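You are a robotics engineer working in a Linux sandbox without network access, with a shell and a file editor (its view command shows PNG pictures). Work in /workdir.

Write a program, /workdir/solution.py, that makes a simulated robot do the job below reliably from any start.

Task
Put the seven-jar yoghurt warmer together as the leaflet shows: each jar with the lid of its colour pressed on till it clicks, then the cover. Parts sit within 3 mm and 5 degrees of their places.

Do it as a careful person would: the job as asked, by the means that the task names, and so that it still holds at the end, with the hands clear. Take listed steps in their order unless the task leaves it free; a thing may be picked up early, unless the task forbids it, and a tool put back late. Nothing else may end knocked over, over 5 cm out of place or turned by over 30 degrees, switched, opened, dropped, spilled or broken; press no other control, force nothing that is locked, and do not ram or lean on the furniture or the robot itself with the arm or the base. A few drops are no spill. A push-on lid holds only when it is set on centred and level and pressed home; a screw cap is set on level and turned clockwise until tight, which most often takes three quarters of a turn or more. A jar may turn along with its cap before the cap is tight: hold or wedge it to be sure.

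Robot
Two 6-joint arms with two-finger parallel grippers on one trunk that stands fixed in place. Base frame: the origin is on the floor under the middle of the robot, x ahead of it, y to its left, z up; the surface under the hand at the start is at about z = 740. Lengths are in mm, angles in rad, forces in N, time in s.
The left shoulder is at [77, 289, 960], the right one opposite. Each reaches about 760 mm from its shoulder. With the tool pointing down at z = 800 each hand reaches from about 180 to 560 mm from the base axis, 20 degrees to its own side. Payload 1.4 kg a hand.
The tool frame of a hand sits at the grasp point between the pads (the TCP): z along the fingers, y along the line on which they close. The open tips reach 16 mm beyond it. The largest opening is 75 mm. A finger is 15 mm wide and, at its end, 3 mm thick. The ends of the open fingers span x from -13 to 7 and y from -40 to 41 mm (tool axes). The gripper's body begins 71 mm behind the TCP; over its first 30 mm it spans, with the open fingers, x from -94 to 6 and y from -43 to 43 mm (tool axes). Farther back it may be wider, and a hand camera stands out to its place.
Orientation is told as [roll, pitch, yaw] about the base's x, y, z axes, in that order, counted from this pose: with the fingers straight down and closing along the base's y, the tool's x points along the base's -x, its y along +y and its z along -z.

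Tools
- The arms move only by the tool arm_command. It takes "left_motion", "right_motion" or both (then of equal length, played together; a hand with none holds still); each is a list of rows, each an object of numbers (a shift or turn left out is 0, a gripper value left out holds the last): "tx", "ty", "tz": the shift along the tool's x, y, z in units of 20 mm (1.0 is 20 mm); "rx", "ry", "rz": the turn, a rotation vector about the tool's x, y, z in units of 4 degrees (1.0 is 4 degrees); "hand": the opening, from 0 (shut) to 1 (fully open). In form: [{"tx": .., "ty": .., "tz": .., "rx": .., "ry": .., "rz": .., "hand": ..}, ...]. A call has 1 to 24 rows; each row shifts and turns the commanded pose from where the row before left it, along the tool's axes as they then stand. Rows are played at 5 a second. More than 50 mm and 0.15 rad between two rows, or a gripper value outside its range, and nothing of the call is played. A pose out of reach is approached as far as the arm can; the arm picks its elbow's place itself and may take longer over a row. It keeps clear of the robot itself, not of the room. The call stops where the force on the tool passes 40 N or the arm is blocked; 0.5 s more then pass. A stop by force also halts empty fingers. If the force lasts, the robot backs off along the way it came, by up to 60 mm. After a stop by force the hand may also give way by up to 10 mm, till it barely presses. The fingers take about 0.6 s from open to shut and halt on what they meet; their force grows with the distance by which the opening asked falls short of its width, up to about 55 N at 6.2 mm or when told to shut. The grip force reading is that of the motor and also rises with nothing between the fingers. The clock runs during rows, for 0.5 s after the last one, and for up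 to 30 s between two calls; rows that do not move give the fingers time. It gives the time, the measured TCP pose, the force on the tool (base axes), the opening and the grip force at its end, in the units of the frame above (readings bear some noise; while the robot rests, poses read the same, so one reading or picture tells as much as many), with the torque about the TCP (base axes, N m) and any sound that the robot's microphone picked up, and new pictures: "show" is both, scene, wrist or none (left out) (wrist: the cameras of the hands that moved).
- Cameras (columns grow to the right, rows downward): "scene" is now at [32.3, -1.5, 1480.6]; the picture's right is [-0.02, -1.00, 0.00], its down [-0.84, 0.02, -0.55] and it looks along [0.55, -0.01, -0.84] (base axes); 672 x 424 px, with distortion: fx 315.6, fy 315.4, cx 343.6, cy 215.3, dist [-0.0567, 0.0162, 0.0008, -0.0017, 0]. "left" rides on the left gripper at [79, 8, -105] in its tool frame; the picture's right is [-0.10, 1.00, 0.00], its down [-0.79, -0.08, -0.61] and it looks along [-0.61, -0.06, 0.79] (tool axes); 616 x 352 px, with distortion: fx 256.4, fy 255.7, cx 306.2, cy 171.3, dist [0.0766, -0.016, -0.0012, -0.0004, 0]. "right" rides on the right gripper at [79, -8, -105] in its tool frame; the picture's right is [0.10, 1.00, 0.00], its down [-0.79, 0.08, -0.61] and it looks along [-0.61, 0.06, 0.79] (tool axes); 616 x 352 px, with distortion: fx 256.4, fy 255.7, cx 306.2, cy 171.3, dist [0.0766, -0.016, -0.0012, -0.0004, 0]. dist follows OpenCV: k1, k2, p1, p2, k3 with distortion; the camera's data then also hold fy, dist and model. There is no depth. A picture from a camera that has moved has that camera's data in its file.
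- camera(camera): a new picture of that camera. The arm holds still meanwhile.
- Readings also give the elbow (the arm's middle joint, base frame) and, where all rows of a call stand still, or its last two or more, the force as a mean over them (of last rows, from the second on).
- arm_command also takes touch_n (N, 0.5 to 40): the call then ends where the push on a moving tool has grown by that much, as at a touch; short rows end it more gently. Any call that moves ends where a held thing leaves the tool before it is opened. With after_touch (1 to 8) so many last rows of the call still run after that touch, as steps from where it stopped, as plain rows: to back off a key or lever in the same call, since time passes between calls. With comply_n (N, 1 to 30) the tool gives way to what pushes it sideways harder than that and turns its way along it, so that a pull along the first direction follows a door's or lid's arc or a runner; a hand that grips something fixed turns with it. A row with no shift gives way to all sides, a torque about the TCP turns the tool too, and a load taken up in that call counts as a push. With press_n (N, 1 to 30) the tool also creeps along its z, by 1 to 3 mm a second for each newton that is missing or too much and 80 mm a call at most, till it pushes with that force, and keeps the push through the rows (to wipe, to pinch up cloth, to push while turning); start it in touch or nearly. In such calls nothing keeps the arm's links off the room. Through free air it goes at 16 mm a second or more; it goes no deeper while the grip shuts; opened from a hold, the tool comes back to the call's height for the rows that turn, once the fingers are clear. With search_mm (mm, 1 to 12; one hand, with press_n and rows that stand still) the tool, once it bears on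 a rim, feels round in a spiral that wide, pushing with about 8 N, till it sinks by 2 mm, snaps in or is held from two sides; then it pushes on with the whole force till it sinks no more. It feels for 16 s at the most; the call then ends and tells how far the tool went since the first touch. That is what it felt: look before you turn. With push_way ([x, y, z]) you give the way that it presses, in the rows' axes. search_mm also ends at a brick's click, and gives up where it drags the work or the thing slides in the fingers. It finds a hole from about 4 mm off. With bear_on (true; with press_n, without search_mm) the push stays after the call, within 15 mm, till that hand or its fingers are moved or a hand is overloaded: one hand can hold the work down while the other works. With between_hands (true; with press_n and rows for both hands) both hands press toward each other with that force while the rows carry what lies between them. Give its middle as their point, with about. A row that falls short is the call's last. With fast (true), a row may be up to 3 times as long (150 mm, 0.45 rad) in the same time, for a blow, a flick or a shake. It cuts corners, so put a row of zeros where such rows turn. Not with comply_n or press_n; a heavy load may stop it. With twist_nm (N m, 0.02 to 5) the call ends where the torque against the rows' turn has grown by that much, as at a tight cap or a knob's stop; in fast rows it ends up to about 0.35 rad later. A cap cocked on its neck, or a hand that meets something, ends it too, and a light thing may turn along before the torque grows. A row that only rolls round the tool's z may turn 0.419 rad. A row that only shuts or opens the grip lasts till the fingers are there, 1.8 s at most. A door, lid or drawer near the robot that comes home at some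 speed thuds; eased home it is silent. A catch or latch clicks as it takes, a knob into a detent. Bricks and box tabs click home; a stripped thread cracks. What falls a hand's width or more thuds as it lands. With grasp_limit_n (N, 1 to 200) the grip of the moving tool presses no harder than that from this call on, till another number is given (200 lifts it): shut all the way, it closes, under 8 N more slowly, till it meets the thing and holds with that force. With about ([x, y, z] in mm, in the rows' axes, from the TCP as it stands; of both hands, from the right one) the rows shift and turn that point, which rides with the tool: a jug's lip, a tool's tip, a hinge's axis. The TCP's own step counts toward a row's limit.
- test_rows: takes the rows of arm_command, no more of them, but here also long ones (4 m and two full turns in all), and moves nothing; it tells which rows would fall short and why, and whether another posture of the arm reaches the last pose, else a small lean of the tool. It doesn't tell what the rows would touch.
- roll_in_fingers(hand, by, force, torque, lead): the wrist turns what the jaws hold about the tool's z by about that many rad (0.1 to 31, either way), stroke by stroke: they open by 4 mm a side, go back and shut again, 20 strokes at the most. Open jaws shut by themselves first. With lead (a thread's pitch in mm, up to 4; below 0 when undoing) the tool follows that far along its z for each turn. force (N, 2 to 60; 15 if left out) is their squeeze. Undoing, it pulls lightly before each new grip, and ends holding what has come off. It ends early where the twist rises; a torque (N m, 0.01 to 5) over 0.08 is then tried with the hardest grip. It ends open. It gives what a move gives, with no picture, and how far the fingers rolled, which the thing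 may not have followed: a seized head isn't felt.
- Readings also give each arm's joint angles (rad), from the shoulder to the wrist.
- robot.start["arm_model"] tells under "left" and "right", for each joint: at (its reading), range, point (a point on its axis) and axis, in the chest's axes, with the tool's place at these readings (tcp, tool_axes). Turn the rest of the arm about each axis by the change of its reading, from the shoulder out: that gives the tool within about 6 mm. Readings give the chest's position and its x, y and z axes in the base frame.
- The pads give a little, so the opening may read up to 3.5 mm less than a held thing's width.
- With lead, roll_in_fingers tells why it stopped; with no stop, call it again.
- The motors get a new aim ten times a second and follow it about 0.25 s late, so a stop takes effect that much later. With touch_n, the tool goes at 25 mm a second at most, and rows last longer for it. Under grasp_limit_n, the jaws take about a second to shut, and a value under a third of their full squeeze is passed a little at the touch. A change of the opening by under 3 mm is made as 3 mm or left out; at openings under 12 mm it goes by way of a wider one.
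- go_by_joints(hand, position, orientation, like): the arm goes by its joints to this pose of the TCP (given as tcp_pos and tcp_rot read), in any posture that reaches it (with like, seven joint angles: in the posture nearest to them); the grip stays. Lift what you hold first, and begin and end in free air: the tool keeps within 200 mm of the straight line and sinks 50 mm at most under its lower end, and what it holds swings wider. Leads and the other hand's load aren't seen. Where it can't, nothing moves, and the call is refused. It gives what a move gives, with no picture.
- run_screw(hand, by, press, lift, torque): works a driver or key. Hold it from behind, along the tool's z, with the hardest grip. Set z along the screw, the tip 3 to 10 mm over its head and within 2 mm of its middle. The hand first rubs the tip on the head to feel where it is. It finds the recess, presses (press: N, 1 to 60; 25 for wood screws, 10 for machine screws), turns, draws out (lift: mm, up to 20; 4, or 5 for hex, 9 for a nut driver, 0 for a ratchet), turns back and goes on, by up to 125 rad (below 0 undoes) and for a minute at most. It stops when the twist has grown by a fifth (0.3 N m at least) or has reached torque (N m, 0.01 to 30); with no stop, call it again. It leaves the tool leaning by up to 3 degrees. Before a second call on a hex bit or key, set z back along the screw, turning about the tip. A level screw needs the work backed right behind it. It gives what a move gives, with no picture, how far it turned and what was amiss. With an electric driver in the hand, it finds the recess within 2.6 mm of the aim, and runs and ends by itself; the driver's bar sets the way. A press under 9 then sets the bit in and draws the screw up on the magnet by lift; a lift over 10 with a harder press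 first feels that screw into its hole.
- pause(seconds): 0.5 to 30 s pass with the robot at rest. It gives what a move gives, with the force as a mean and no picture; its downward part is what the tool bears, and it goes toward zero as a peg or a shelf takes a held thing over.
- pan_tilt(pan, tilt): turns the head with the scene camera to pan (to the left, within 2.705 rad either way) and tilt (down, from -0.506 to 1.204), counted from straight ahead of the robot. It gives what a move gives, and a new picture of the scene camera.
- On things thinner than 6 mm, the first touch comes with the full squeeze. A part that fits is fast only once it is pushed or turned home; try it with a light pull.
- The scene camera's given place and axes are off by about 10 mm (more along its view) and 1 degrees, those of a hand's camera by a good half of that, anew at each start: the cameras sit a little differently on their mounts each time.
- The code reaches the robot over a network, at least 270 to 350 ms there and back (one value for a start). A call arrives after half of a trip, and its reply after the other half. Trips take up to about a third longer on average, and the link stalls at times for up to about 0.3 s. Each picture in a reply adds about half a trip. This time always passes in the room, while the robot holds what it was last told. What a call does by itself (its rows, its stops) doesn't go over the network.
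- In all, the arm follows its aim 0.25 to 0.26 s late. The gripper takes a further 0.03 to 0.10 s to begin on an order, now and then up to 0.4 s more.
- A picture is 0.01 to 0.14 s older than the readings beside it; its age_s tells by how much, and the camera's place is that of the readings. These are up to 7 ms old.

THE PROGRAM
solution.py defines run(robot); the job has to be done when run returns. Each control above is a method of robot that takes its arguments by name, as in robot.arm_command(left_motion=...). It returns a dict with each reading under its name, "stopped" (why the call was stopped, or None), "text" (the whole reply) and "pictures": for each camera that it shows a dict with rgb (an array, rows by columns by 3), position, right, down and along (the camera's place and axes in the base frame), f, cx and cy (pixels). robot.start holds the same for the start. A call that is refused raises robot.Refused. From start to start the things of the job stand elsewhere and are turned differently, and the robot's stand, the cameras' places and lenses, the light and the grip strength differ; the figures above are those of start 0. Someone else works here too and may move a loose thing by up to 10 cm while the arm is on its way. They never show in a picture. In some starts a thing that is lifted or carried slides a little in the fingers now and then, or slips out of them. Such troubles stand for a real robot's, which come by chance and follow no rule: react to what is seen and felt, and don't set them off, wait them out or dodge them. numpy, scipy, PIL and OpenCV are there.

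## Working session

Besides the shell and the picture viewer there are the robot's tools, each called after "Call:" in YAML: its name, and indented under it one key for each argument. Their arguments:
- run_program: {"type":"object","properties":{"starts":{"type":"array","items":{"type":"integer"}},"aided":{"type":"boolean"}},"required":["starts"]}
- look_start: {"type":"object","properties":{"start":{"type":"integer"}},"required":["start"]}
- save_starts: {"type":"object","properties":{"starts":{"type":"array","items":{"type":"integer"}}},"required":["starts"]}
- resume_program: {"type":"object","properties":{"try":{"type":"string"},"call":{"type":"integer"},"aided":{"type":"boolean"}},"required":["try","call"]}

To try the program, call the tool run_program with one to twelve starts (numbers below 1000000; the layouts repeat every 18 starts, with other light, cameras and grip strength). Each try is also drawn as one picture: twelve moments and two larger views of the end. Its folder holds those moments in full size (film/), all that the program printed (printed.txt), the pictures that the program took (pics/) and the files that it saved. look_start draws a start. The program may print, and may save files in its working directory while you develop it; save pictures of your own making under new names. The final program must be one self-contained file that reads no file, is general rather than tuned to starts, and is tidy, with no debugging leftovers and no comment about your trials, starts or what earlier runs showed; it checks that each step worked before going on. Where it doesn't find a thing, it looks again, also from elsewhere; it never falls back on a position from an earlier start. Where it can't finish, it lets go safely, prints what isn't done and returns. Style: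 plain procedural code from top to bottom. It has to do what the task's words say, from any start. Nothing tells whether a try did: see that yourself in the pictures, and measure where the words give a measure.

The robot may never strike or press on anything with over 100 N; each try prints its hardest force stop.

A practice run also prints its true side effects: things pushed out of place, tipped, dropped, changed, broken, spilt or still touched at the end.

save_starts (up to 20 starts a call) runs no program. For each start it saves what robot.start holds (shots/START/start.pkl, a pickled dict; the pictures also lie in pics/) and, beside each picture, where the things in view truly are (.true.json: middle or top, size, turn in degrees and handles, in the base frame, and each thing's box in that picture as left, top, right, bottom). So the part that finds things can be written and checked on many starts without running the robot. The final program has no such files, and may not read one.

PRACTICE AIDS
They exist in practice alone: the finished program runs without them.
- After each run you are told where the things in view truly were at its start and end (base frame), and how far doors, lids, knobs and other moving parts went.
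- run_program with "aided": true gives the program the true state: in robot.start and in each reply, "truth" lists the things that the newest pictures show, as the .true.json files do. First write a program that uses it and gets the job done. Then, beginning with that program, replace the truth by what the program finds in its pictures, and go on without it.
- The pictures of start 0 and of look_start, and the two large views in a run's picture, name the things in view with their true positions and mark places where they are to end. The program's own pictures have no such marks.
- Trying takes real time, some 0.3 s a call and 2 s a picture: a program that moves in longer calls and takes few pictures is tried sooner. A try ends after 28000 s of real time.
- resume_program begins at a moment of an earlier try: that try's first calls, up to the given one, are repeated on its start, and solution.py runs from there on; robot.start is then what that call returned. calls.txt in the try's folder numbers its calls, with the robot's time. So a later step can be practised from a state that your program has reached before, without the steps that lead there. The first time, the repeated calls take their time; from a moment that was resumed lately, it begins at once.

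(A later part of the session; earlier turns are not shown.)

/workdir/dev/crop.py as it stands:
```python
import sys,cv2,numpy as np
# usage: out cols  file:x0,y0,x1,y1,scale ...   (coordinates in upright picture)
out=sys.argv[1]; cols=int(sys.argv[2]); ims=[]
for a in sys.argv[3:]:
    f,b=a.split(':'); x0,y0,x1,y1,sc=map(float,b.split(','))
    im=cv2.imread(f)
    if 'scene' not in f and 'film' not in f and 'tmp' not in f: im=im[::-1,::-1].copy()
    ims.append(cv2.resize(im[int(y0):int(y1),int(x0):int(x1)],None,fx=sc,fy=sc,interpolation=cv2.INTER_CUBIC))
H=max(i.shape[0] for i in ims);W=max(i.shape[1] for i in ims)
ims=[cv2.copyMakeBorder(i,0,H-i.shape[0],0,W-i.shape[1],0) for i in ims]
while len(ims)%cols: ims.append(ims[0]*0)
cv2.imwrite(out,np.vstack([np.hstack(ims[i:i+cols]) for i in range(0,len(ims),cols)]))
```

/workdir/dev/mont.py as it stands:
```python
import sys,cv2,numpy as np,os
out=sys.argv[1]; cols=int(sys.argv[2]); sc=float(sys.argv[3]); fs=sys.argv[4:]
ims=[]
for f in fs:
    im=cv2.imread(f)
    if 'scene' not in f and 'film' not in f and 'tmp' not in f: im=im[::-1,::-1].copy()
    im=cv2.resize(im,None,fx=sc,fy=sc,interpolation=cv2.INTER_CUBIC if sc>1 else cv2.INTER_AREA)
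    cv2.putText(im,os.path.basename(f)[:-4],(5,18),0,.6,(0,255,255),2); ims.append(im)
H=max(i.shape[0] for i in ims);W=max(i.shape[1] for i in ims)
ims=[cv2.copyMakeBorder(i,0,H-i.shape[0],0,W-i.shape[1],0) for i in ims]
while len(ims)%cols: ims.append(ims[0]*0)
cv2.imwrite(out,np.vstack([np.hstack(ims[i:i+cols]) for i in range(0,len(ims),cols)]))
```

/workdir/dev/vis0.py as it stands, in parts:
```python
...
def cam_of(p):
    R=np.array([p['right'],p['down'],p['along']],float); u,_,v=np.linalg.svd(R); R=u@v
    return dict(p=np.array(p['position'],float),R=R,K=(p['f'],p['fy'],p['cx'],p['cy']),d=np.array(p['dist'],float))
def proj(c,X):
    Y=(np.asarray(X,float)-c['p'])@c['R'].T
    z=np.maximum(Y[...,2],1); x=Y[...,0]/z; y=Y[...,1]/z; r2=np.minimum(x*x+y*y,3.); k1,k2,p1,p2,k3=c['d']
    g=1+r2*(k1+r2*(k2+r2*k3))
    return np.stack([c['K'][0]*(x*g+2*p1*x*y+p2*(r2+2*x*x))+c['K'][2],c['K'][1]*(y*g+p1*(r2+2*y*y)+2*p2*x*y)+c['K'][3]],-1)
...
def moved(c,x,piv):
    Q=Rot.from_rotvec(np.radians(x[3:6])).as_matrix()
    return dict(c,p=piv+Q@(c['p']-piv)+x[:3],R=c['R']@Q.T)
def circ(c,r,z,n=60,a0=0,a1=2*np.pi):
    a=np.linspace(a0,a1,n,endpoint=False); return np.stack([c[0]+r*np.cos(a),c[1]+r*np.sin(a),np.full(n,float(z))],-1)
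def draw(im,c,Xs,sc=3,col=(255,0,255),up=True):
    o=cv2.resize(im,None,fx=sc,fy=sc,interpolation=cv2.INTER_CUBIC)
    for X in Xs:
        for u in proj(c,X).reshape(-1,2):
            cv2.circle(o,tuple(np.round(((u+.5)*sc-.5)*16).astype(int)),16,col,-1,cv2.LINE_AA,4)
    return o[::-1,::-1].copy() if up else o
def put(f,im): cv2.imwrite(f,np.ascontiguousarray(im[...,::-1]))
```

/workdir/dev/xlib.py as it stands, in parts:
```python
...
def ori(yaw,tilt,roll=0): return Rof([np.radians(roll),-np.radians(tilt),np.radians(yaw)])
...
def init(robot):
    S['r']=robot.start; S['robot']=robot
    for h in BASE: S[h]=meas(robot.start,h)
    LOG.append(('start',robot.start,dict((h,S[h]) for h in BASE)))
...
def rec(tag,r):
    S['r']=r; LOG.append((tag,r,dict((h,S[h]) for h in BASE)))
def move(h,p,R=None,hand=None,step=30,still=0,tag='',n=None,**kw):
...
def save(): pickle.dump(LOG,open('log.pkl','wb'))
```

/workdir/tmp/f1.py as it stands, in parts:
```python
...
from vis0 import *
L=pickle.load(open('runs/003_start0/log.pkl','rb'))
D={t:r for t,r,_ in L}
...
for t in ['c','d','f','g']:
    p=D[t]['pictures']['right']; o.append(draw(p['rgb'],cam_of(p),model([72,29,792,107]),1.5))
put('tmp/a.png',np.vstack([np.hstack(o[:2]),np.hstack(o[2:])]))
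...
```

View /workdir/tmp/a.png

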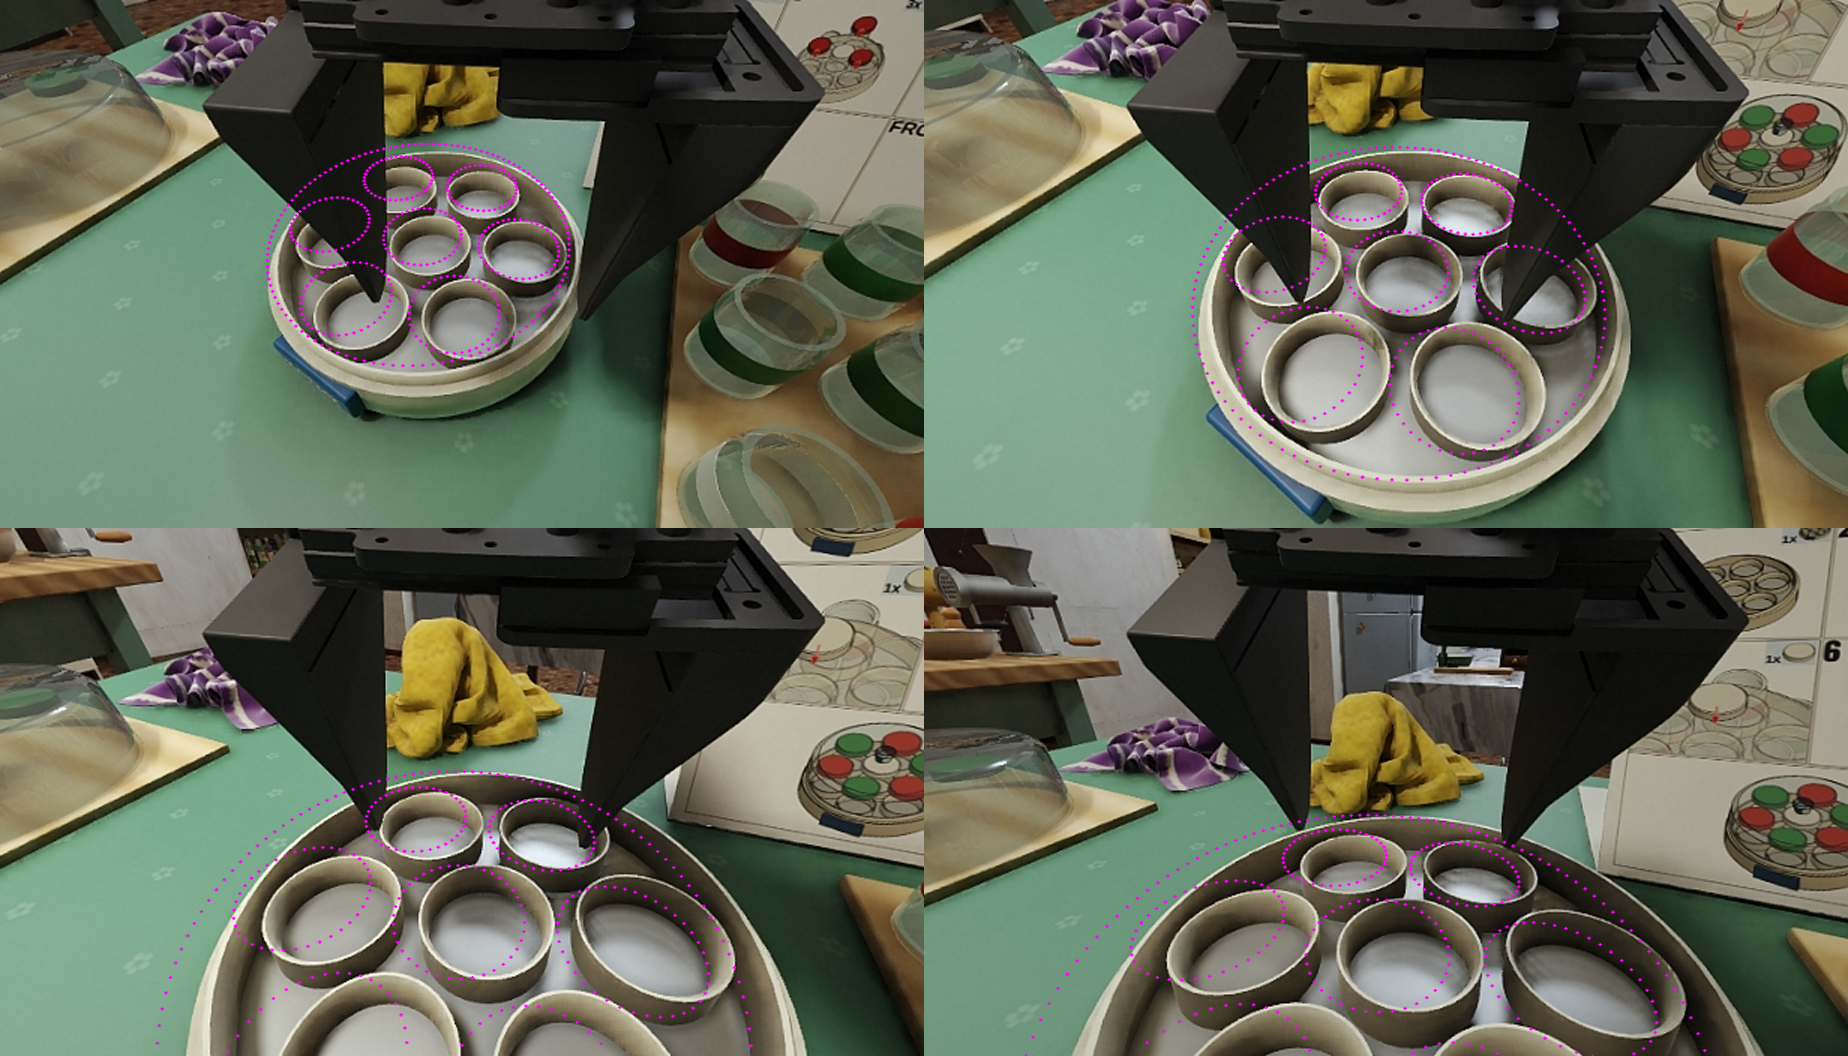

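```bash
cd /workdir; cat >> dev/vis0.py <<'E'
def gray(rgb): return np.sqrt(rgb.astype('f4').mean(2)+4)
def samp(im,uv):
    sh=uv.shape[:-1]; u=uv.reshape(-1,2).astype('f4'); n=len(u); m=-(-n//1000)*1000
    w=np.zeros((m,2),'f4'); w[:n]=u; w=w.reshape(-1,1000,2)
    o=cv2.remap(im,w[...,0],w[...,1],cv2.INTER_LINEAR,borderMode=cv2.BORDER_REPLICATE)
    return o.reshape((m,)+im.shape[2:])[:n].reshape(sh+im.shape[2:])
def ridge_maps(g,sig=1.0,nb=8):
    b=cv2.GaussianBlur(g,(0,0),sig)
    xx=cv2.Sobel(b,-1,2,0,ksize=3)/4; yy=cv2.Sobel(b,-1,0,2,ksize=3)/4; xy=cv2.Sobel(b,-1,1,1,ksize=3)/4
    return [-(xx*np.cos(a)**2+yy*np.sin(a)**2+2*xy*np.cos(a)*np.sin(a)) for a in np.arange(nb)*np.pi/nb]
def normals(c,X,T):
    u=proj(c,X); t=proj(c,X+T*.5)-u; t/=np.linalg.norm(t,axis=-1,keepdims=True)+1e-9
    return u,np.stack([t[...,1],-t[...,0]],-1)
def ring(c,r,z,n):
    X=circ(c,r,z,n); a=np.linspace(0,2*np.pi,n,endpoint=False)
    return X,np.stack([-np.sin(a),np.cos(a),0*a],-1)
def find_ridge(g,u,n,w,free):
    s=np.arange(-w-2,w+2.01,.5); t=np.stack([-n[:,1],n[:,0]],-1)
    P=sum(samp(g,u[:,None]+s[None,:,None]*n[:,None]+k*t[:,None]) for k in (-1,0,1))/3
    r=P[:,4:-4]-np.maximum(P[:,:-8],P[:,8:])*.5-np.minimum(P[:,:-8],P[:,8:])*.5
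    r2=P[:,4:-4]-np.maximum(P[:,:-8],P[:,8:])
    r=np.where(r2>0,r,0)
    i=np.clip(r.argmax(1),1,r.shape[1]-2); k=np.arange(len(u)); a,b,c=r[k,i-1],r[k,i],r[k,i+1]
    off=s[4:-4][i]+.25*np.clip((a-c)/np.minimum(a-2*b+c,-1e-6),-1,1)
    ok=(b>.3)&(b>=a)&(b>=c)&(samp(free,u)>.99)
    return u+off[:,None]*n,ok
E
cat > tmp/f2.py <<'E'
import sys; sys.path.insert(0,'dev')
from vis0 import *
L=pickle.load(open('runs/003_start0/log.pkl','rb'))
D={t:r for t,r,_ in L}
def model(m,c=(515,-122.5),yaw=-104+90):
    d,rw,zw,rl=m
    W=[np.array(c)]+[np.array(c)+d*np.array([np.cos(a),np.sin(a)]) for a in np.radians(yaw+60*np.arange(6))]
    P=[ring(w,rw,zw,48) for w in W]+[ring(c,rl,798,160)]
    return np.vstack([p[0] for p in P]),np.vstack([p[1] for p in P])
tags=['c','d','e','f','g','h','g2']
pics=[D[t]['pictures']['right'] for t in tags]
mx=np.max([cv2.GaussianBlur(p['rgb'].max(2),(0,0),1) for p in pics],0)
free=(cv2.erode((mx>75).astype('u1'),np.ones((7,7)))).astype('f4'); free[:2]=0;free[-2:]=0;free[:,:2]=0;free[:,-2:]=0
m=np.array([70,29,788,107.])
rng=np.random.default_rng(0)
xs=[];cams=[cam_of(p) for p in pics]; pv=[np.array(D[t]['right_tcp_pos']) for t in tags]
for p,c,piv in zip(pics,cams,pv):
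    g=gray(p['rgb']); X,T=model(m); u,n=normals(c,X,T); b=np.round(np.arctan2(n[:,1],n[:,0])/np.pi*8).astype(int)%8
    RM=[np.clip(r-.1,0,.3)*free for r in ridge_maps(g)]
    mu=np.zeros(6) if not xs else xs[-1].copy(); sg=np.array([5,5,5,3,3,3.])*(1 if not xs else .4)
    for it,bl in enumerate([5,5,4,4,3,3,3,2,2,2,1.5,1.5,1,1]):
        M=np.stack([cv2.GaussianBlur(r,(0,0),bl)-cv2.GaussianBlur(r,(0,0),bl*3) for r in RM])
        C=mu+sg*rng.normal(size=(600,6)); sc=[]
        for x in C:
            q=np.round(proj(moved(c,x,piv),X)).astype(int); sc.append(M[b,np.clip(q[:,1],0,351),np.clip(q[:,0],0,615)].sum())
        E=C[np.argsort(sc)[-30:]]; mu=E.mean(0); sg=E.std(0)*1.1
    xs.append(mu)
xs=np.array(xs)
for w in [6,4,3,2,2,2]:
    X,T=model(m); obs=[]
    for p,c,x,piv in zip(pics,cams,xs,pv):
        u,n=normals(moved(c,x,piv),X,T); q,ok=find_ridge(gray(p['rgb']),u,n,w,free); obs.append((q,n,ok))
    def res(v):
        X,T=model([v[0],v[1],v[2],v[3]]); o=[]
        for c,x,piv,(q,n,ok) in zip(cams,v[4:].reshape(-1,6),pv,obs):
            o.append(((proj(moved(c,x,piv),X)-q)*n).sum(1)[ok])
        return np.concatenate(o+[[(v[0]-70)*100]])
    s=least_squares(res,np.r_[m,xs.ravel()],loss='soft_l1',f_scale=.3); m=s.x[:4]; xs=s.x[4:].reshape(-1,6)
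    print(m.round(2),np.median(abs(s.fun)),len(s.fun))
for t,x,c,piv in zip(tags,xs,cams,pv): print(t,x.round(2),c['p'],moved(c,x,piv)['p'].round(1))
pickle.dump((m,[moved(c,x,piv) for x,c,piv in zip(xs,cams,pv)],pics),open('tmp/fit.pkl','wb'))
o=[draw(pics[i]['rgb'],moved(cams[i],xs[i],pv[i]),[model(m)[0]],1.5) for i in (0,2,4,5)]
put('tmp/a.png',np.vstack([np.hstack(o[:2]),np.hstack(o[2:])]))
E
time python3 tmp/f2.py
```

```text
[ 70.    29.44 790.77 105.49] 0.11989069455063503 2432
[ 70.    29.46 790.79 105.46] 0.13171834682357997 2438
[ 70.    29.46 790.8  105.47] 0.1268575226819199 2436
[ 70.    29.46 790.77 105.44] 0.1322316177557582 2432
[ 70.    29.46 790.77 105.43] 0.12958854823167643 2433
[ 70.    29.46 790.77 105.43] 0.13050625306273056 2434
c [-1.03  9.55 -2.29  1.31 -0.86 -3.87] [ 347.9 -234.6 1003.8] [ 343.  -222.4  999.6]
d [-1.76  6.43 -0.88  1.37 -0.56 -3.93] [ 389.1 -174.9  963.7] [ 384.  -165.9  961.3]
e [-1.91  4.98 -0.1   1.31 -0.45 -4.13] [ 409.6 -164.5  933.6] [ 404.5 -156.6  932.2]
f [-4.1   5.86 -0.28  2.14  0.04 -3.48] [ 416.9 -163.8  938.3] [ 410.4 -155.   936.6]
g [-5.14  5.46  0.18  2.75  0.37 -2.87] [ 403.5 -169.8  913.7] [ 396.4 -161.4  912.3]
h [-7.08  5.21  0.08  2.73  0.28 -2.81] [ 469.6 -147.1  915.4] [ 460.5 -139.   913.8]
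g2 [-4.05  4.23 -0.29  2.71  0.32 -3.09] [ 402.7 -169.9  914.3] [ 396.4 -162.3  912.4]
real	0m16.409s
user	0m17.774s
sys	0m0.190s
```

View /workdir/tmp/a.png

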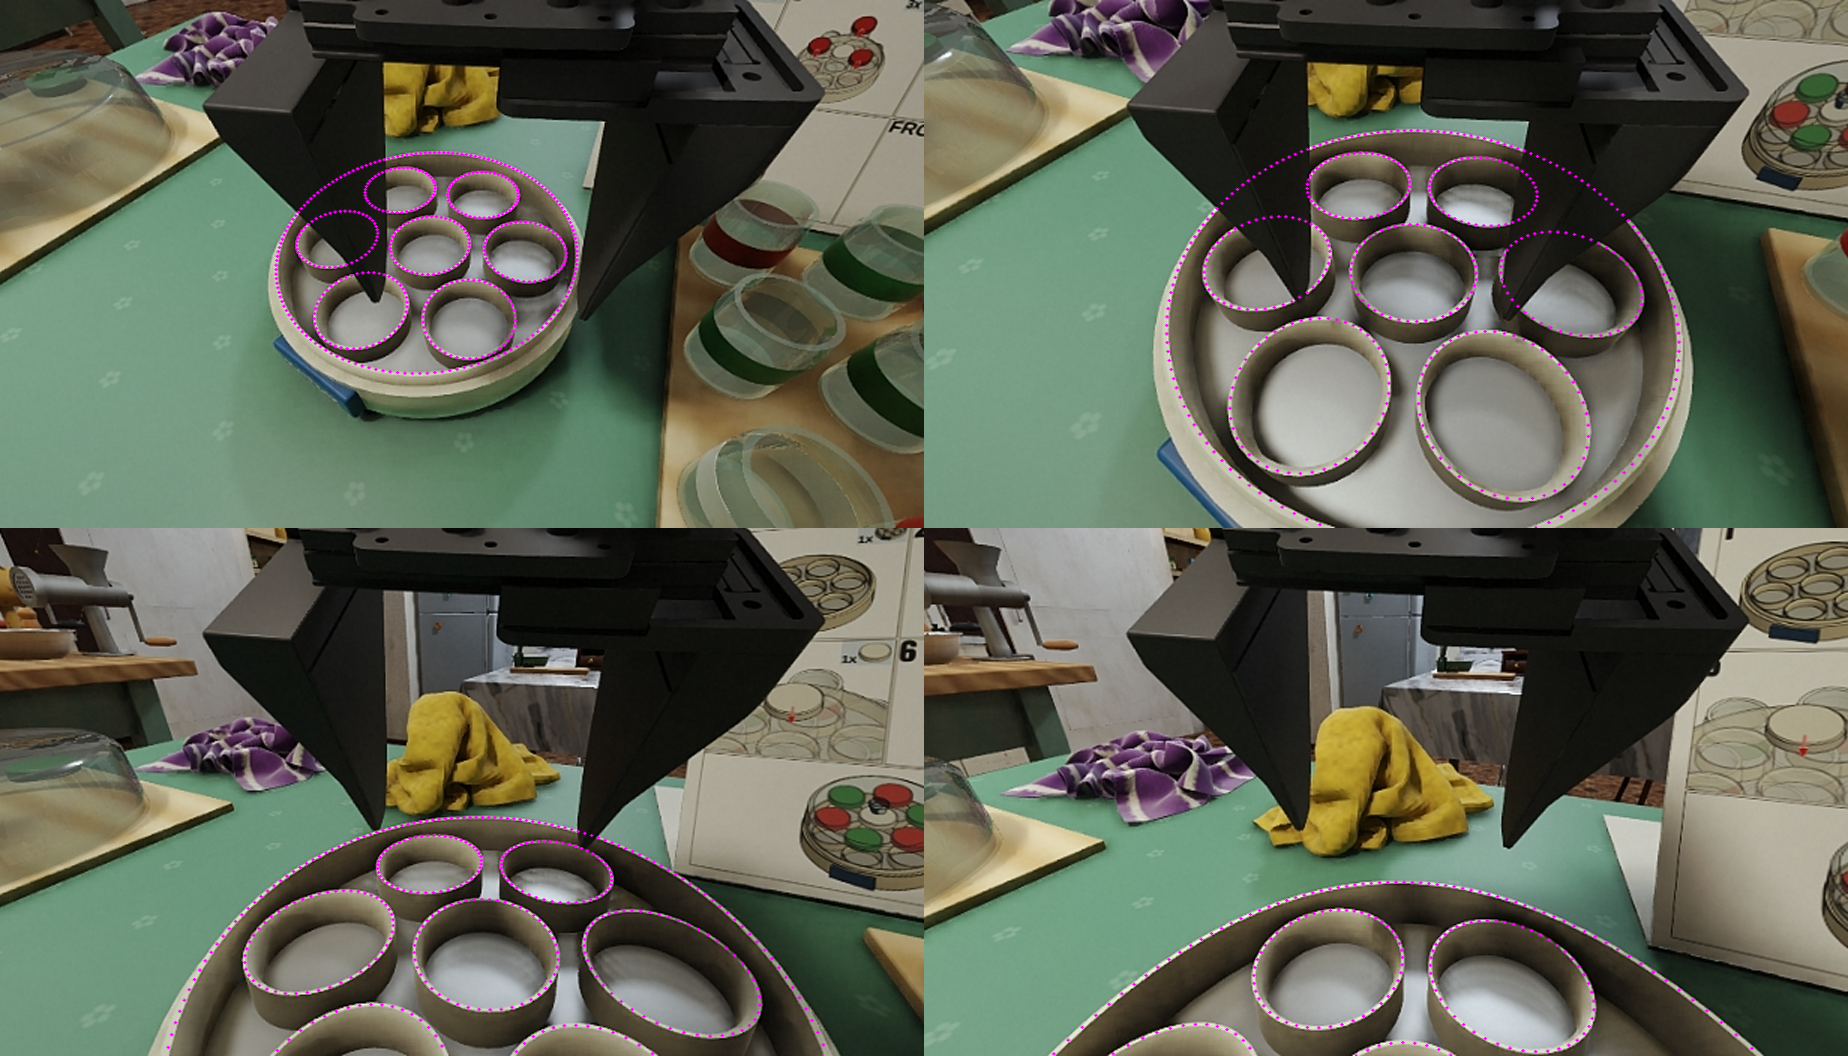

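```bash
cd /workdir; cat > tmp/f3.py <<'E'
import sys; sys.path.insert(0,'dev')
from vis0 import *
import matplotlib; matplotlib.use('Agg'); import matplotlib.pyplot as plt
m,cams,pics=pickle.load(open('tmp/fit.pkl','rb'))
c0=np.array([515,-122.5])
def rz(centres,rs,zs):
    M=np.zeros((len(zs),len(rs)));N=M*0
    for c,p in zip(cams,pics):
        g=cv2.GaussianBlur(np.sqrt(p['rgb'].astype('f4')+4),(0,0),.6); gx=cv2.Sobel(g,-1,1,0); gy=cv2.Sobel(g,-1,0,1)
        for ce in centres:
          for i,z in enumerate(zs):
            a=np.linspace(0,2*np.pi,90,endpoint=False)
            X=np.stack([ce[0]+rs[:,None]*np.cos(a),ce[1]+rs[:,None]*np.sin(a),z+0*rs[:,None]*a],-1); T=np.stack([-np.sin(a),np.cos(a),0*a],-1)
            u,n=normals(c,X,T); ok=(u[...,0]>2)&(u[...,0]<613)&(u[...,1]>2)&(u[...,1]<349)
            e=np.minimum(np.linalg.norm(samp(gx,u)*n[...,:1]+samp(gy,u)*n[...,1:],axis=-1),12)
            M[i]+=(e*ok).sum(1);N[i]+=ok.sum(1)
    return M/N
f,ax=plt.subplots(1,2,figsize=(16,9))
W=[c0]+[c0+70*np.array([np.cos(a),np.sin(a)]) for a in np.radians(-14+60*np.arange(6))]
rs=np.arange(22,36,.2);zs=np.arange(765,800,.3); ax[0].pcolormesh(rs,zs,rz(W,rs,zs)); ax[0].grid()
rs=np.arange(95,125,.2);zs=np.arange(740,805,.3); ax[1].pcolormesh(rs,zs,rz([c0],rs,zs)); ax[1].grid()
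plt.tight_layout();plt.savefig('tmp/a.png',dpi=80)
E
time python3 tmp/f3.py
```

```text
Traceback (most recent call last):
  File "/workdir/tmp/f3.py", line 3, in <module>
    import matplotlib; matplotlib.use('Agg'); import matplotlib.pyplot as plt
    ^^^^^^^^^^^^^^^^^
ModuleNotFoundError: No module named 'matplotlib'

real	0m0.755s
user	0m0.635s
sys	0m0.073s
```

View /workdir/tmp/a.png

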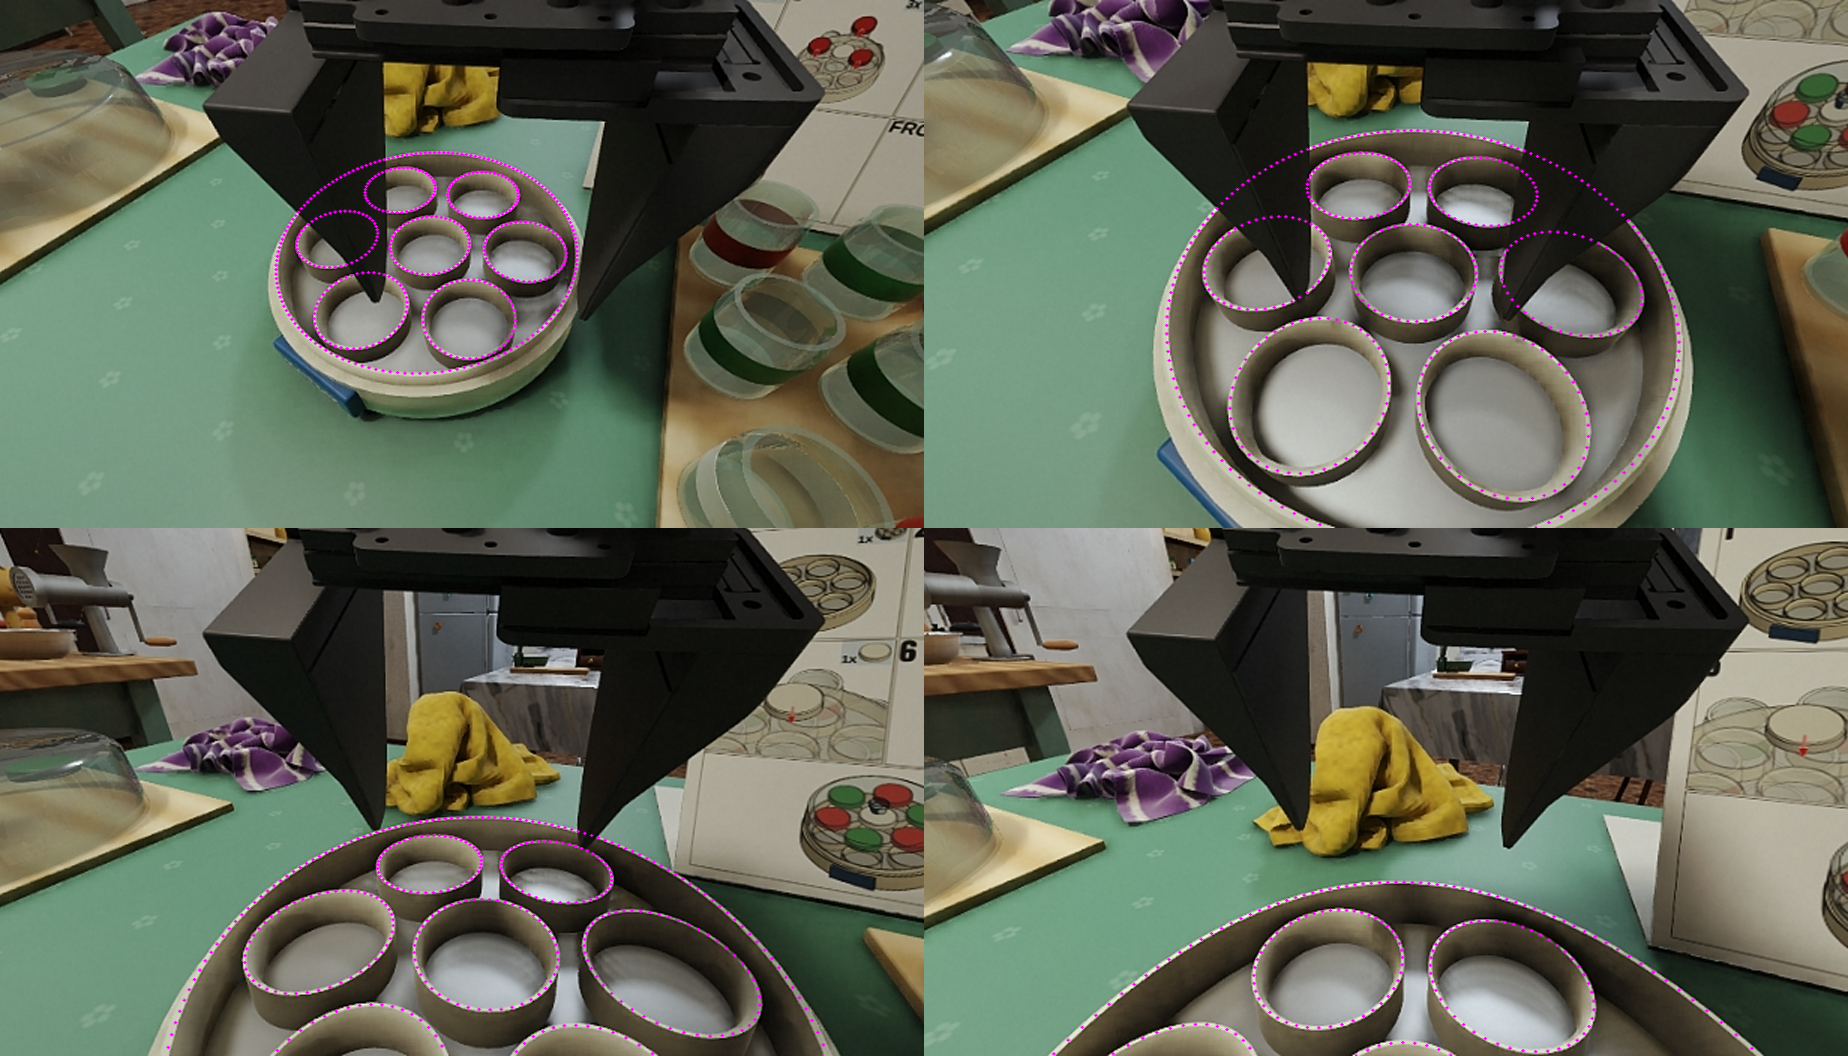

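```bash
cd /workdir; cat >> dev/vis0.py <<'E'
def heat(M,rs,zs,px=12,tick=5):
    o=cv2.applyColorMap(np.uint8(255*np.clip((M-M.min())/(M.max()-M.min()),0,1)),cv2.COLORMAP_INFERNO)[::-1,:,::-1]
    o=cv2.resize(o,(int((rs[-1]-rs[0])*px),int((zs[-1]-zs[0])*px)),interpolation=cv2.INTER_CUBIC).copy()
    for r in range(int(rs[0])+1,int(rs[-1])+1):
        if r%tick==0: x=int((r-rs[0])*px); o[::4,min(x,o.shape[1]-1)]=(0,255,255); cv2.putText(o,str(r),(x+2,12),0,.4,(0,255,255))
    for z in range(int(zs[0])+1,int(zs[-1])+1):
        if z%tick==0: y=int((zs[-1]-z)*px); o[min(y,o.shape[0]-1),::4]=(0,255,255); cv2.putText(o,str(z),(2,y-2),0,.4,(0,255,255))
    return o
def row(ims):
    H=max(i.shape[0] for i in ims); return np.hstack([cv2.copyMakeBorder(i,0,H-i.shape[0],0,6,0) for i in ims])
def peaks(M,rs,zs,n=8):
    from scipy.ndimage import maximum_filter
    i,j=np.nonzero(M==maximum_filter(M,7)); k=np.argsort(-M[i,j])[:n]
    return [(round(float(rs[b]),1),round(float(zs[a]),1),round(float(M[a,b]),1)) for a,b in zip(i[k],j[k])]
E
sed -i '/matplotlib/d;/^f,ax/d;/^rs=/d;/^plt/d' tmp/f3.py; cat >> tmp/f3.py <<'E'
rs=np.arange(22,36,.2);zs=np.arange(765,800,.3); M=rz(W,rs,zs); a=heat(M,rs,zs,16); print(peaks(M,rs,zs))
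rs=np.arange(95,125,.2);zs=np.arange(765,805,.3); M=rz([c0],rs,zs); b=heat(M,rs,zs,16); print(peaks(M,rs,zs))
put('tmp/a.png',row([a,b]))
E
python3 tmp/f3.py
```

```text
[(30.4, 790.8, 11.0), (29.0, 769.8, 8.4), (30.4, 773.7, 7.1), (26.8, 786.6, 6.8), (22.2, 777.3, 6.7), (23.2, 776.4, 6.7), (35.0, 783.0, 5.8), (35.2, 797.7, 5.3)]
[(104.8, 797.4, 10.4), (106.8, 798.3, 8.5), (114.2, 789.6, 8.4), (111.4, 792.9, 8.3), (97.6, 802.8, 6.6), (104.6, 773.1, 5.6), (105.0, 771.9, 5.6), (98.6, 769.8, 5.3)]
```

View /workdir/tmp/a.png

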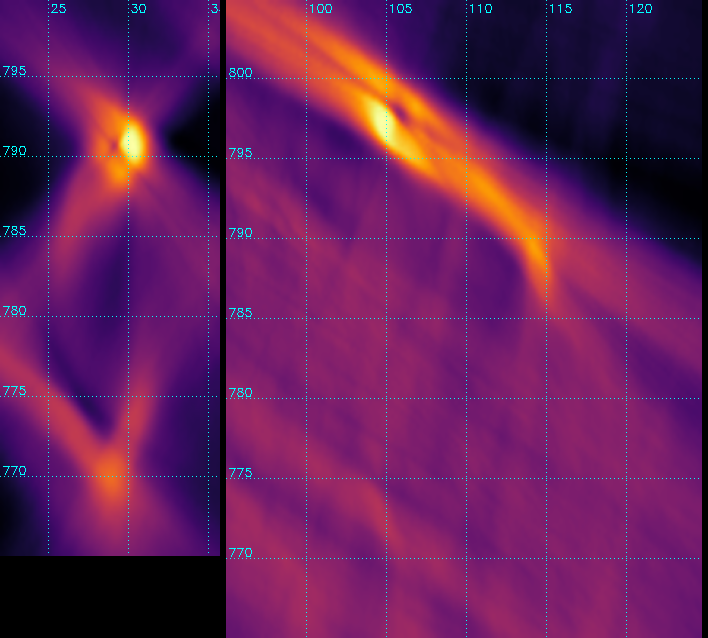

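```bash
cd /workdir; cat > dev/e2.py <<'E'
def run(robot):
    init(robot)
    try:
        move('left',[330,230,900],ori(-90,45),tag='L0')
        move('right',[330,-200,930],ori(0,0),tag='R0')
        r=move('left',[330,60,900],ori(-90,45),tag='L1',show='both')
        r=move('right',[330,-30,900],ori(0,0),hand=0,still=3,tag='R1',show='both')
        rec('side1',robot.camera(camera='left'))
        r=move('right',[330,-30,900],ori(0,30),hand=0,still=3,tag='R2',show='wrist')
        rec('side2',robot.camera(camera='left'))
        r=move('right',[330,-30,900],ori(-60,0),hand=1,still=3,tag='R3',show='wrist')
        rec('side3',robot.camera(camera='left'))
        move('right',[330,-200,930],ori(0,0),tag='R0')
        move('left',[250,330,1000],ori(0,0),tag='L')
        h='right'
        r=move(h,[400,-380,850],ori(-10,10),show='wrist',tag='j0')
        r=move(h,[370,-420,800],ori(-10,30),show='wrist',tag='j1')
        r=move(h,[370,-340,800],ori(0,30),show='wrist',tag='j2')
        r=move(h,[370,-550,790],ori(-20,30),show='wrist',tag='j3')
        r=move(h,[370,-550,860],ori(-20,30),tag='j4')
        r=move(h,[425,-343,860],ori(-5,28),show='wrist',tag='j5')
        r=move(h,[520,-421,860],ori(-15,28),show='wrist',tag='j6')
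        r=move(h,[615,-421,860],ori(-12,28),show='wrist',tag='j7')
        r=move(h,[600,-560,860],ori(-26,35),show='wrist',tag='j8')
    finally:
        save()
E
cat dev/xlib.py dev/e2.py > solution.py
```

```text
(no output)
```

Call:
run_program:
  starts: [0]
  aided: true

```text
start 0: the program ran to its end; ended at 45 s after 20 calls; force stops 0; side effects: none; picture: runs/004_start0/film.png
truly, at the start (base frame, mm): jar warmer middle [513.0, -122.0, 769.0], turned -104.0 degrees; white banded jar middle [425.0, -343.0, 784.0], turned -90.0 degrees; red banded jar middle [425.0, -421.0, 784.0], turned -90.0 degrees; green banded jar middle [520.0, -343.0, 784.0], turned -90.0 degrees; red banded jar middle [425.0, -499.0, 784.0], turned -90.0 degrees; green banded jar middle [520.0, -421.0, 784.0], turned -90.0 degrees; red banded jar middle [615.0, -343.0, 784.0], turned -90.0 degrees; green banded jar middle [615.0, -421.0, 784.0], turned -90.0 degrees; warmer cover middle [512.0, 327.0, 797.0], turned -93.0 degrees; white snap lid middle [520.0, -499.0, 756.0], turned -90.0 degrees; red snap lid middle [425.0, -577.0, 756.0], turned -90.0 degrees; green snap lid middle [520.0, -577.0, 756.0], turned -90.0 degrees; red snap lid middle [411.0, 478.0, 756.0], turned -93.0 degrees; green snap lid middle [615.0, -577.0, 756.0], turned -90.0 degrees; red snap lid middle [615.0, -499.0, 756.0], turned -90.0 degrees; green snap lid middle [627.0, 467.0, 756.0], turned -93.0 degrees
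truly, at the end (base frame, mm): jar warmer middle [513.0, -122.0, 769.0], turned -104.0 degrees; white banded jar middle [449.0, -296.0, 781.0], turned -87.0 degrees; red banded jar middle [444.0, -415.0, 784.0], turned -88.0 degrees; green banded jar middle [521.0, -343.0, 784.0], turned -90.0 degrees; red banded jar middle [429.0, -508.0, 784.0], turned -72.0 degrees; green banded jar middle [521.0, -421.0, 784.0], turned -90.0 degrees; red banded jar middle [616.0, -343.0, 784.0], turned -90.0 degrees; green banded jar middle [616.0, -421.0, 784.0], turned -90.0 degrees; warmer cover middle [512.0, 327.0, 797.0], turned -93.0 degrees; white snap lid middle [521.0, -499.0, 756.0], turned -90.0 degrees; red snap lid middle [426.0, -577.0, 756.0], turned -90.0 degrees; green snap lid middle [521.0, -577.0, 756.0], turned -90.0 degrees; red snap lid middle [411.0, 478.0, 756.0], turned -93.0 degrees; green snap lid middle [616.0, -577.0, 756.0], turned -90.0 degrees; red snap lid middle [616.0, -499.0, 756.0], turned -90.0 degrees; green snap lid middle [627.0, 467.0, 756.0], turned -93.0 degrees
L0 left t 3.7 cmd [330. 230. 900.] err [-0.6  0.9 -0.5] rot [ 0.08  0.08 -0.09] F [-1.9, -0.9, -0.3] gap 75.0 
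R0 right t 6.7 cmd [ 330. -200.  930.] err [-1.3 -0.4  0.4] rot [0.11 0.06 0.17] F [0.0, -0.1, -0.5] gap 75.0 
L1 left t 8.8 cmd [330.  60. 900.] err [-2.4  1.5 -0.8] rot [-0.21  0.16 -0.17] F [-1.2, 1.2, -0.5] gap 75.0 
R1 right t 11.8 cmd [330. -30. 900.] err [ 0.2 -0.6  0.5] rot [0.4  0.12 0.4 ] F [-0.6, -1.5, -0.4] gap 0.0 
R2 right t 15.1 cmd [330. -30. 900.] err [-1.  -0.6 -0.1] rot [-0.2   0.21  0.  ] F [0.6, 1.1, -0.8] gap 0.0 
R3 right t 19.2 cmd [330. -30. 900.] err [-0.3 -0.6  0.8] rot [0.   0.   0.07] F [-0.3, -0.6, 0.6] gap 75.0 
R0 right t 22.6 cmd [ 330. -200.  930.] err [-0.5 -0.1 -2. ] rot [-0.12 -0.23 -0.29] F [2.0, -0.5, 0.6] gap 75.0 
L left t 26.4 cmd [ 250.  330. 1000.] err [ 0.2  0.1 -0.6] rot [-0.12 -0.11 -0.52] F [-0.8, -0.1, -1.2] gap 75.0 
j0 right t 28.7 cmd [ 400. -380.  850.] err [ 0.9 -1.  -0.1] rot [ 0.06  0.31 -0.14] F [-0.2, 0.4, 1.6] gap 75.0 
j1 right t 30.3 cmd [ 370. -420.  800.] err [17.5 25.2 13.5] rot [ 8.47 -4.83  2.  ] F [-12.3, 1.8, 32.2] gap 75.0 
j2 right t 31.9 cmd [ 370. -340.  800.] err [4.  0.1 1.5] rot [-0.1  -0.77 -0.06] F [-1.7, 0.7, 0.8] gap 75.0 
j3 right t 34.5 cmd [ 370. -550.  790.] err [-0.8  0.7  1. ] rot [ 0.04 -0.04 -0.08] F [-0.9, 0.5, 0.8] gap 75.0 
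j4 right t 36.1 cmd [ 370. -550.  860.] err [-0.1 -0.5 -1.4] rot [-0.01 -0.02  0.  ] F [0.1, 0.1, -1.1] gap 75.0 
j5 right t 38.5 cmd [ 425. -343.  860.] err [ 1.  -1.6  0. ] rot [ 0.15 -0.03  0.27] F [1.7, -0.7, 1.8] gap 75.0 
j6 right t 40.7 cmd [ 520. -421.  860.] err [ 1.2 -1.1 -0.6] rot [0.12 0.07 0.27] F [-2.8, 1.0, -0.1] gap 75.0 
j7 right t 42.5 cmd [ 615. -421.  860.] err [ 1.7 -2.  -1.7] rot [ 0.07 -0.15 -0.38] F [-6.1, 0.6, -0.3] gap 75.0 
j8 right t 44.7 cmd [ 600. -560.  860.] err [ 0.1  0.  -0.7] rot [ 0.08 -0.05  0.05] F [-5.7, 2.9, -0.8] gap 75.0
```

```bash
cd /workdir; P=runs/004_start0/pics; ls $P/*.png | tr '\n' ' '; python3 dev/mont.py tmp/a.png 3 1 $(ls $P/*right.png $P/*left.png | grep -v /000_ )
```

```text
runs/004_start0/pics/000_left.png runs/004_start0/pics/000_right.png runs/004_start0/pics/000_scene.png runs/004_start0/pics/004_left.png runs/004_start0/pics/004_scene.png runs/004_start0/pics/005_right.png runs/004_start0/pics/005_scene.png runs/004_start0/pics/006_left.png runs/004_start0/pics/007_right.png runs/004_start0/pics/008_left.png runs/004_start0/pics/009_right.png runs/004_start0/pics/011_left.png runs/004_start0/pics/015_right.png runs/004_start0/pics/016_right.png runs/004_start0/pics/017_right.png runs/004_start0/pics/019_right.png runs/004_start0/pics/021_right.png runs/004_start0/pics/023_right.png runs/004_start0/pics/024_right.png runs/004_start0/pics/025_right.png 
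```

View /workdir/tmp/a.png

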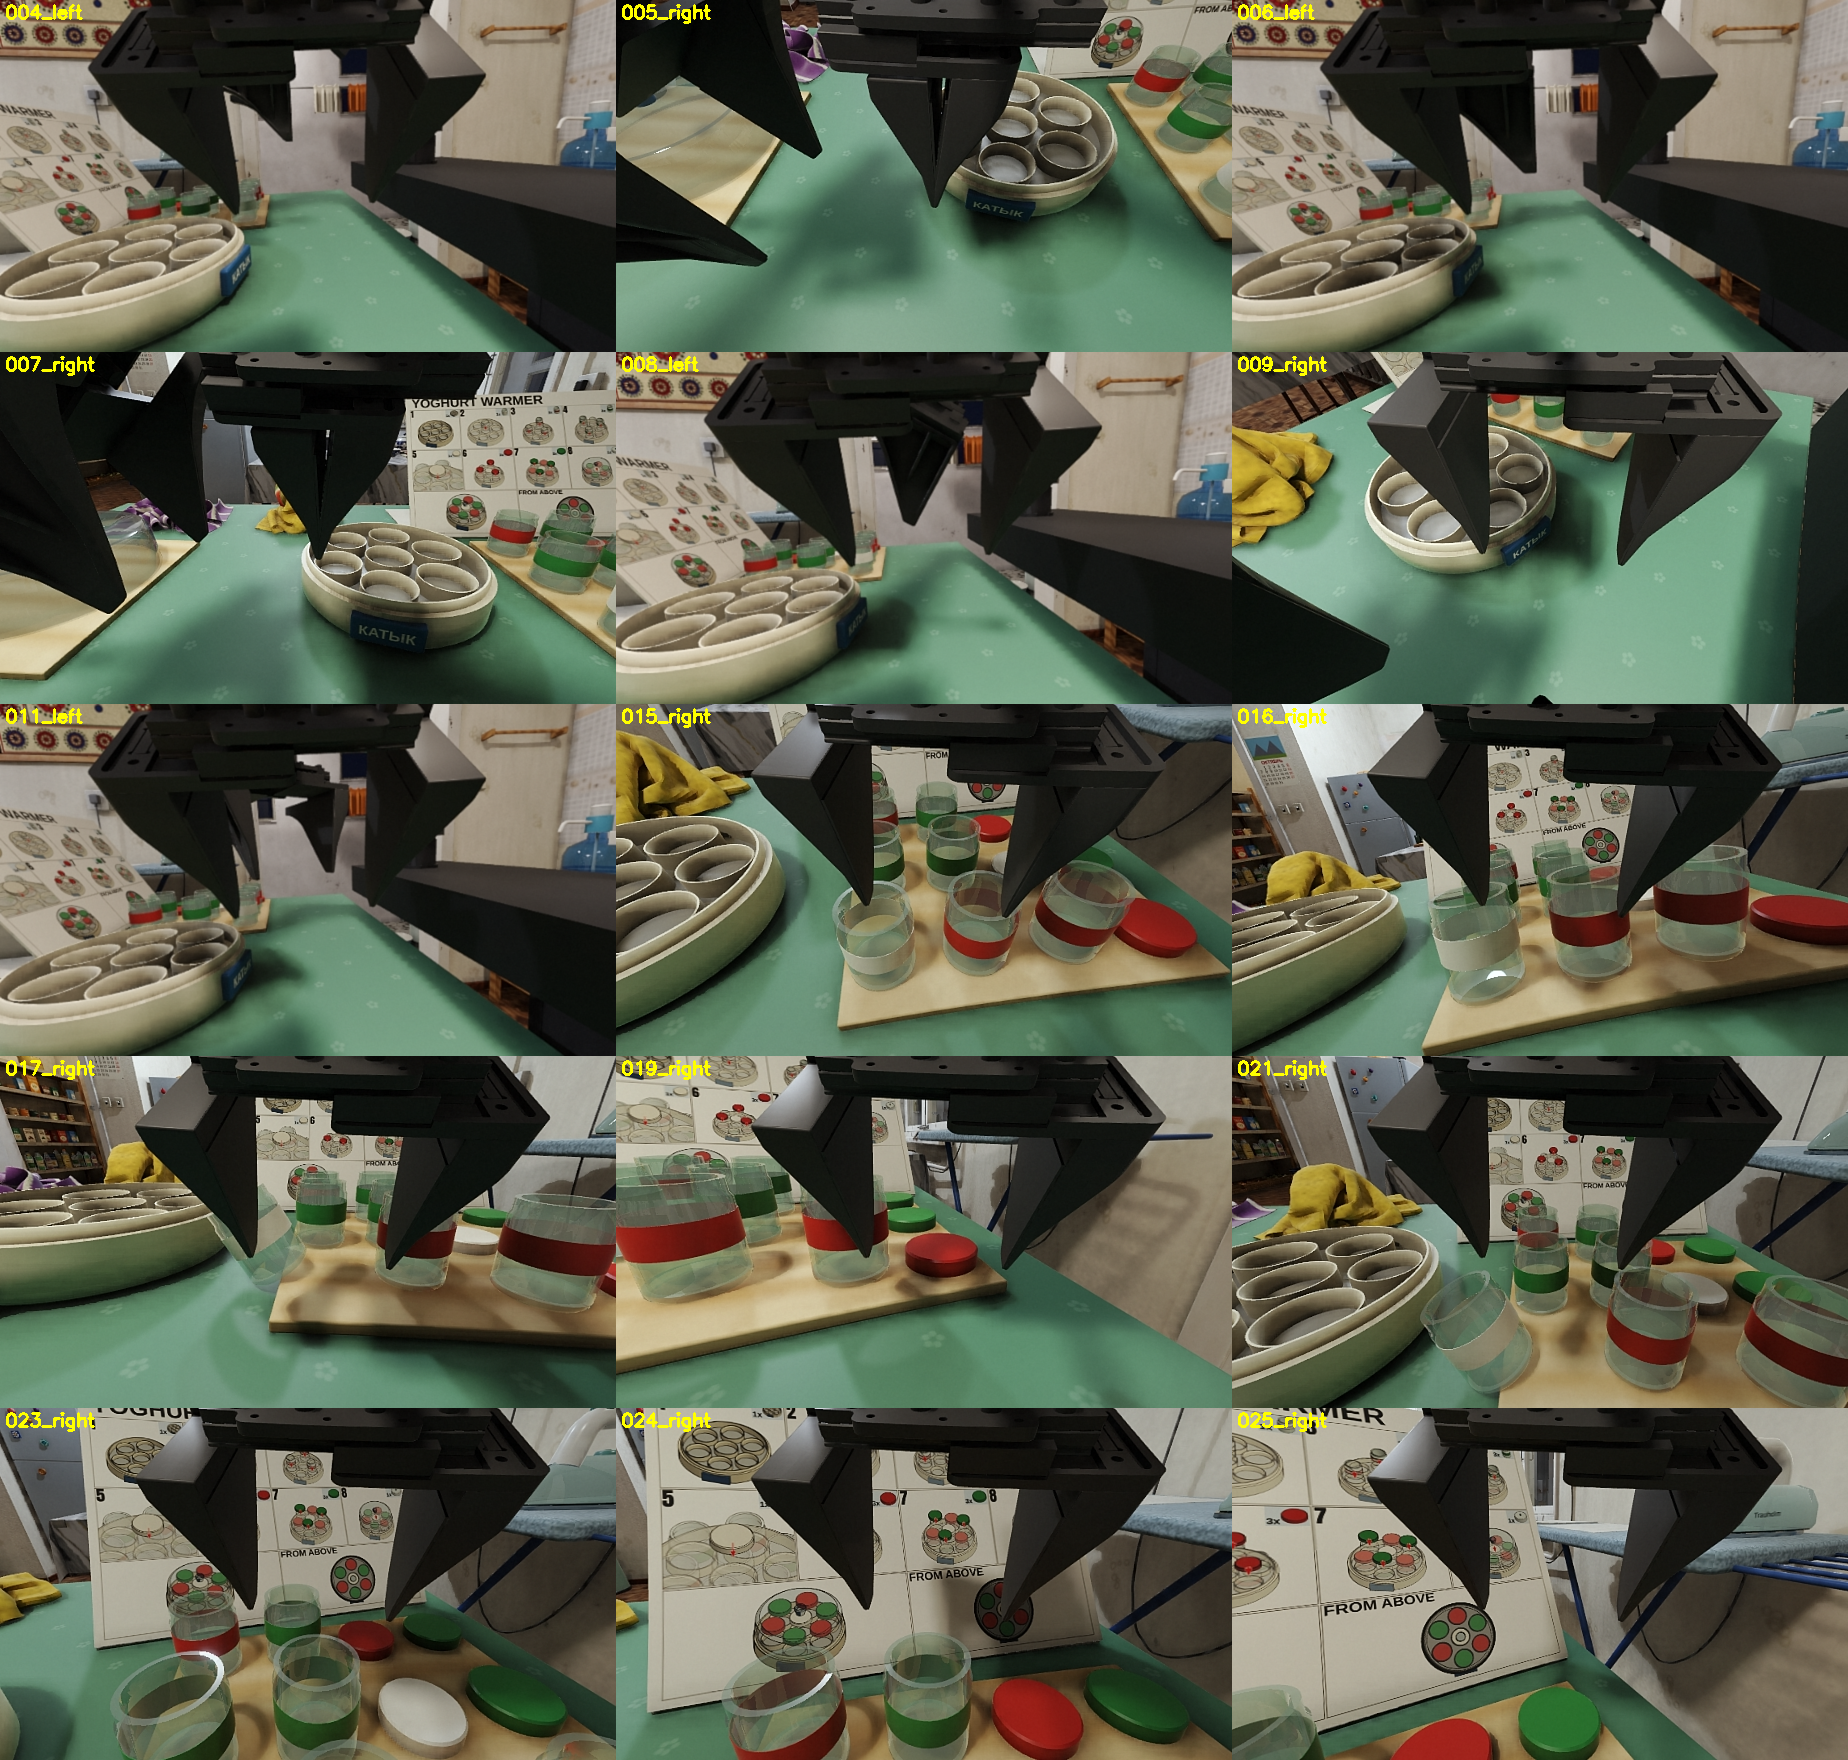

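```bash
cd /workdir; P=runs/004_start0/pics; python3 dev/crop.py tmp/a.png 3 $P/005_right.png:0,0,300,300,2.1 $P/006_left.png:190,50,350,210,4 $P/008_left.png:220,40,380,200,4 $P/019_right.png:180,100,390,260,3 $P/024_right.png:230,200,520,352,2.2 $P/024_right.png:300,120,460,280,4
```

```text
(no output)
```

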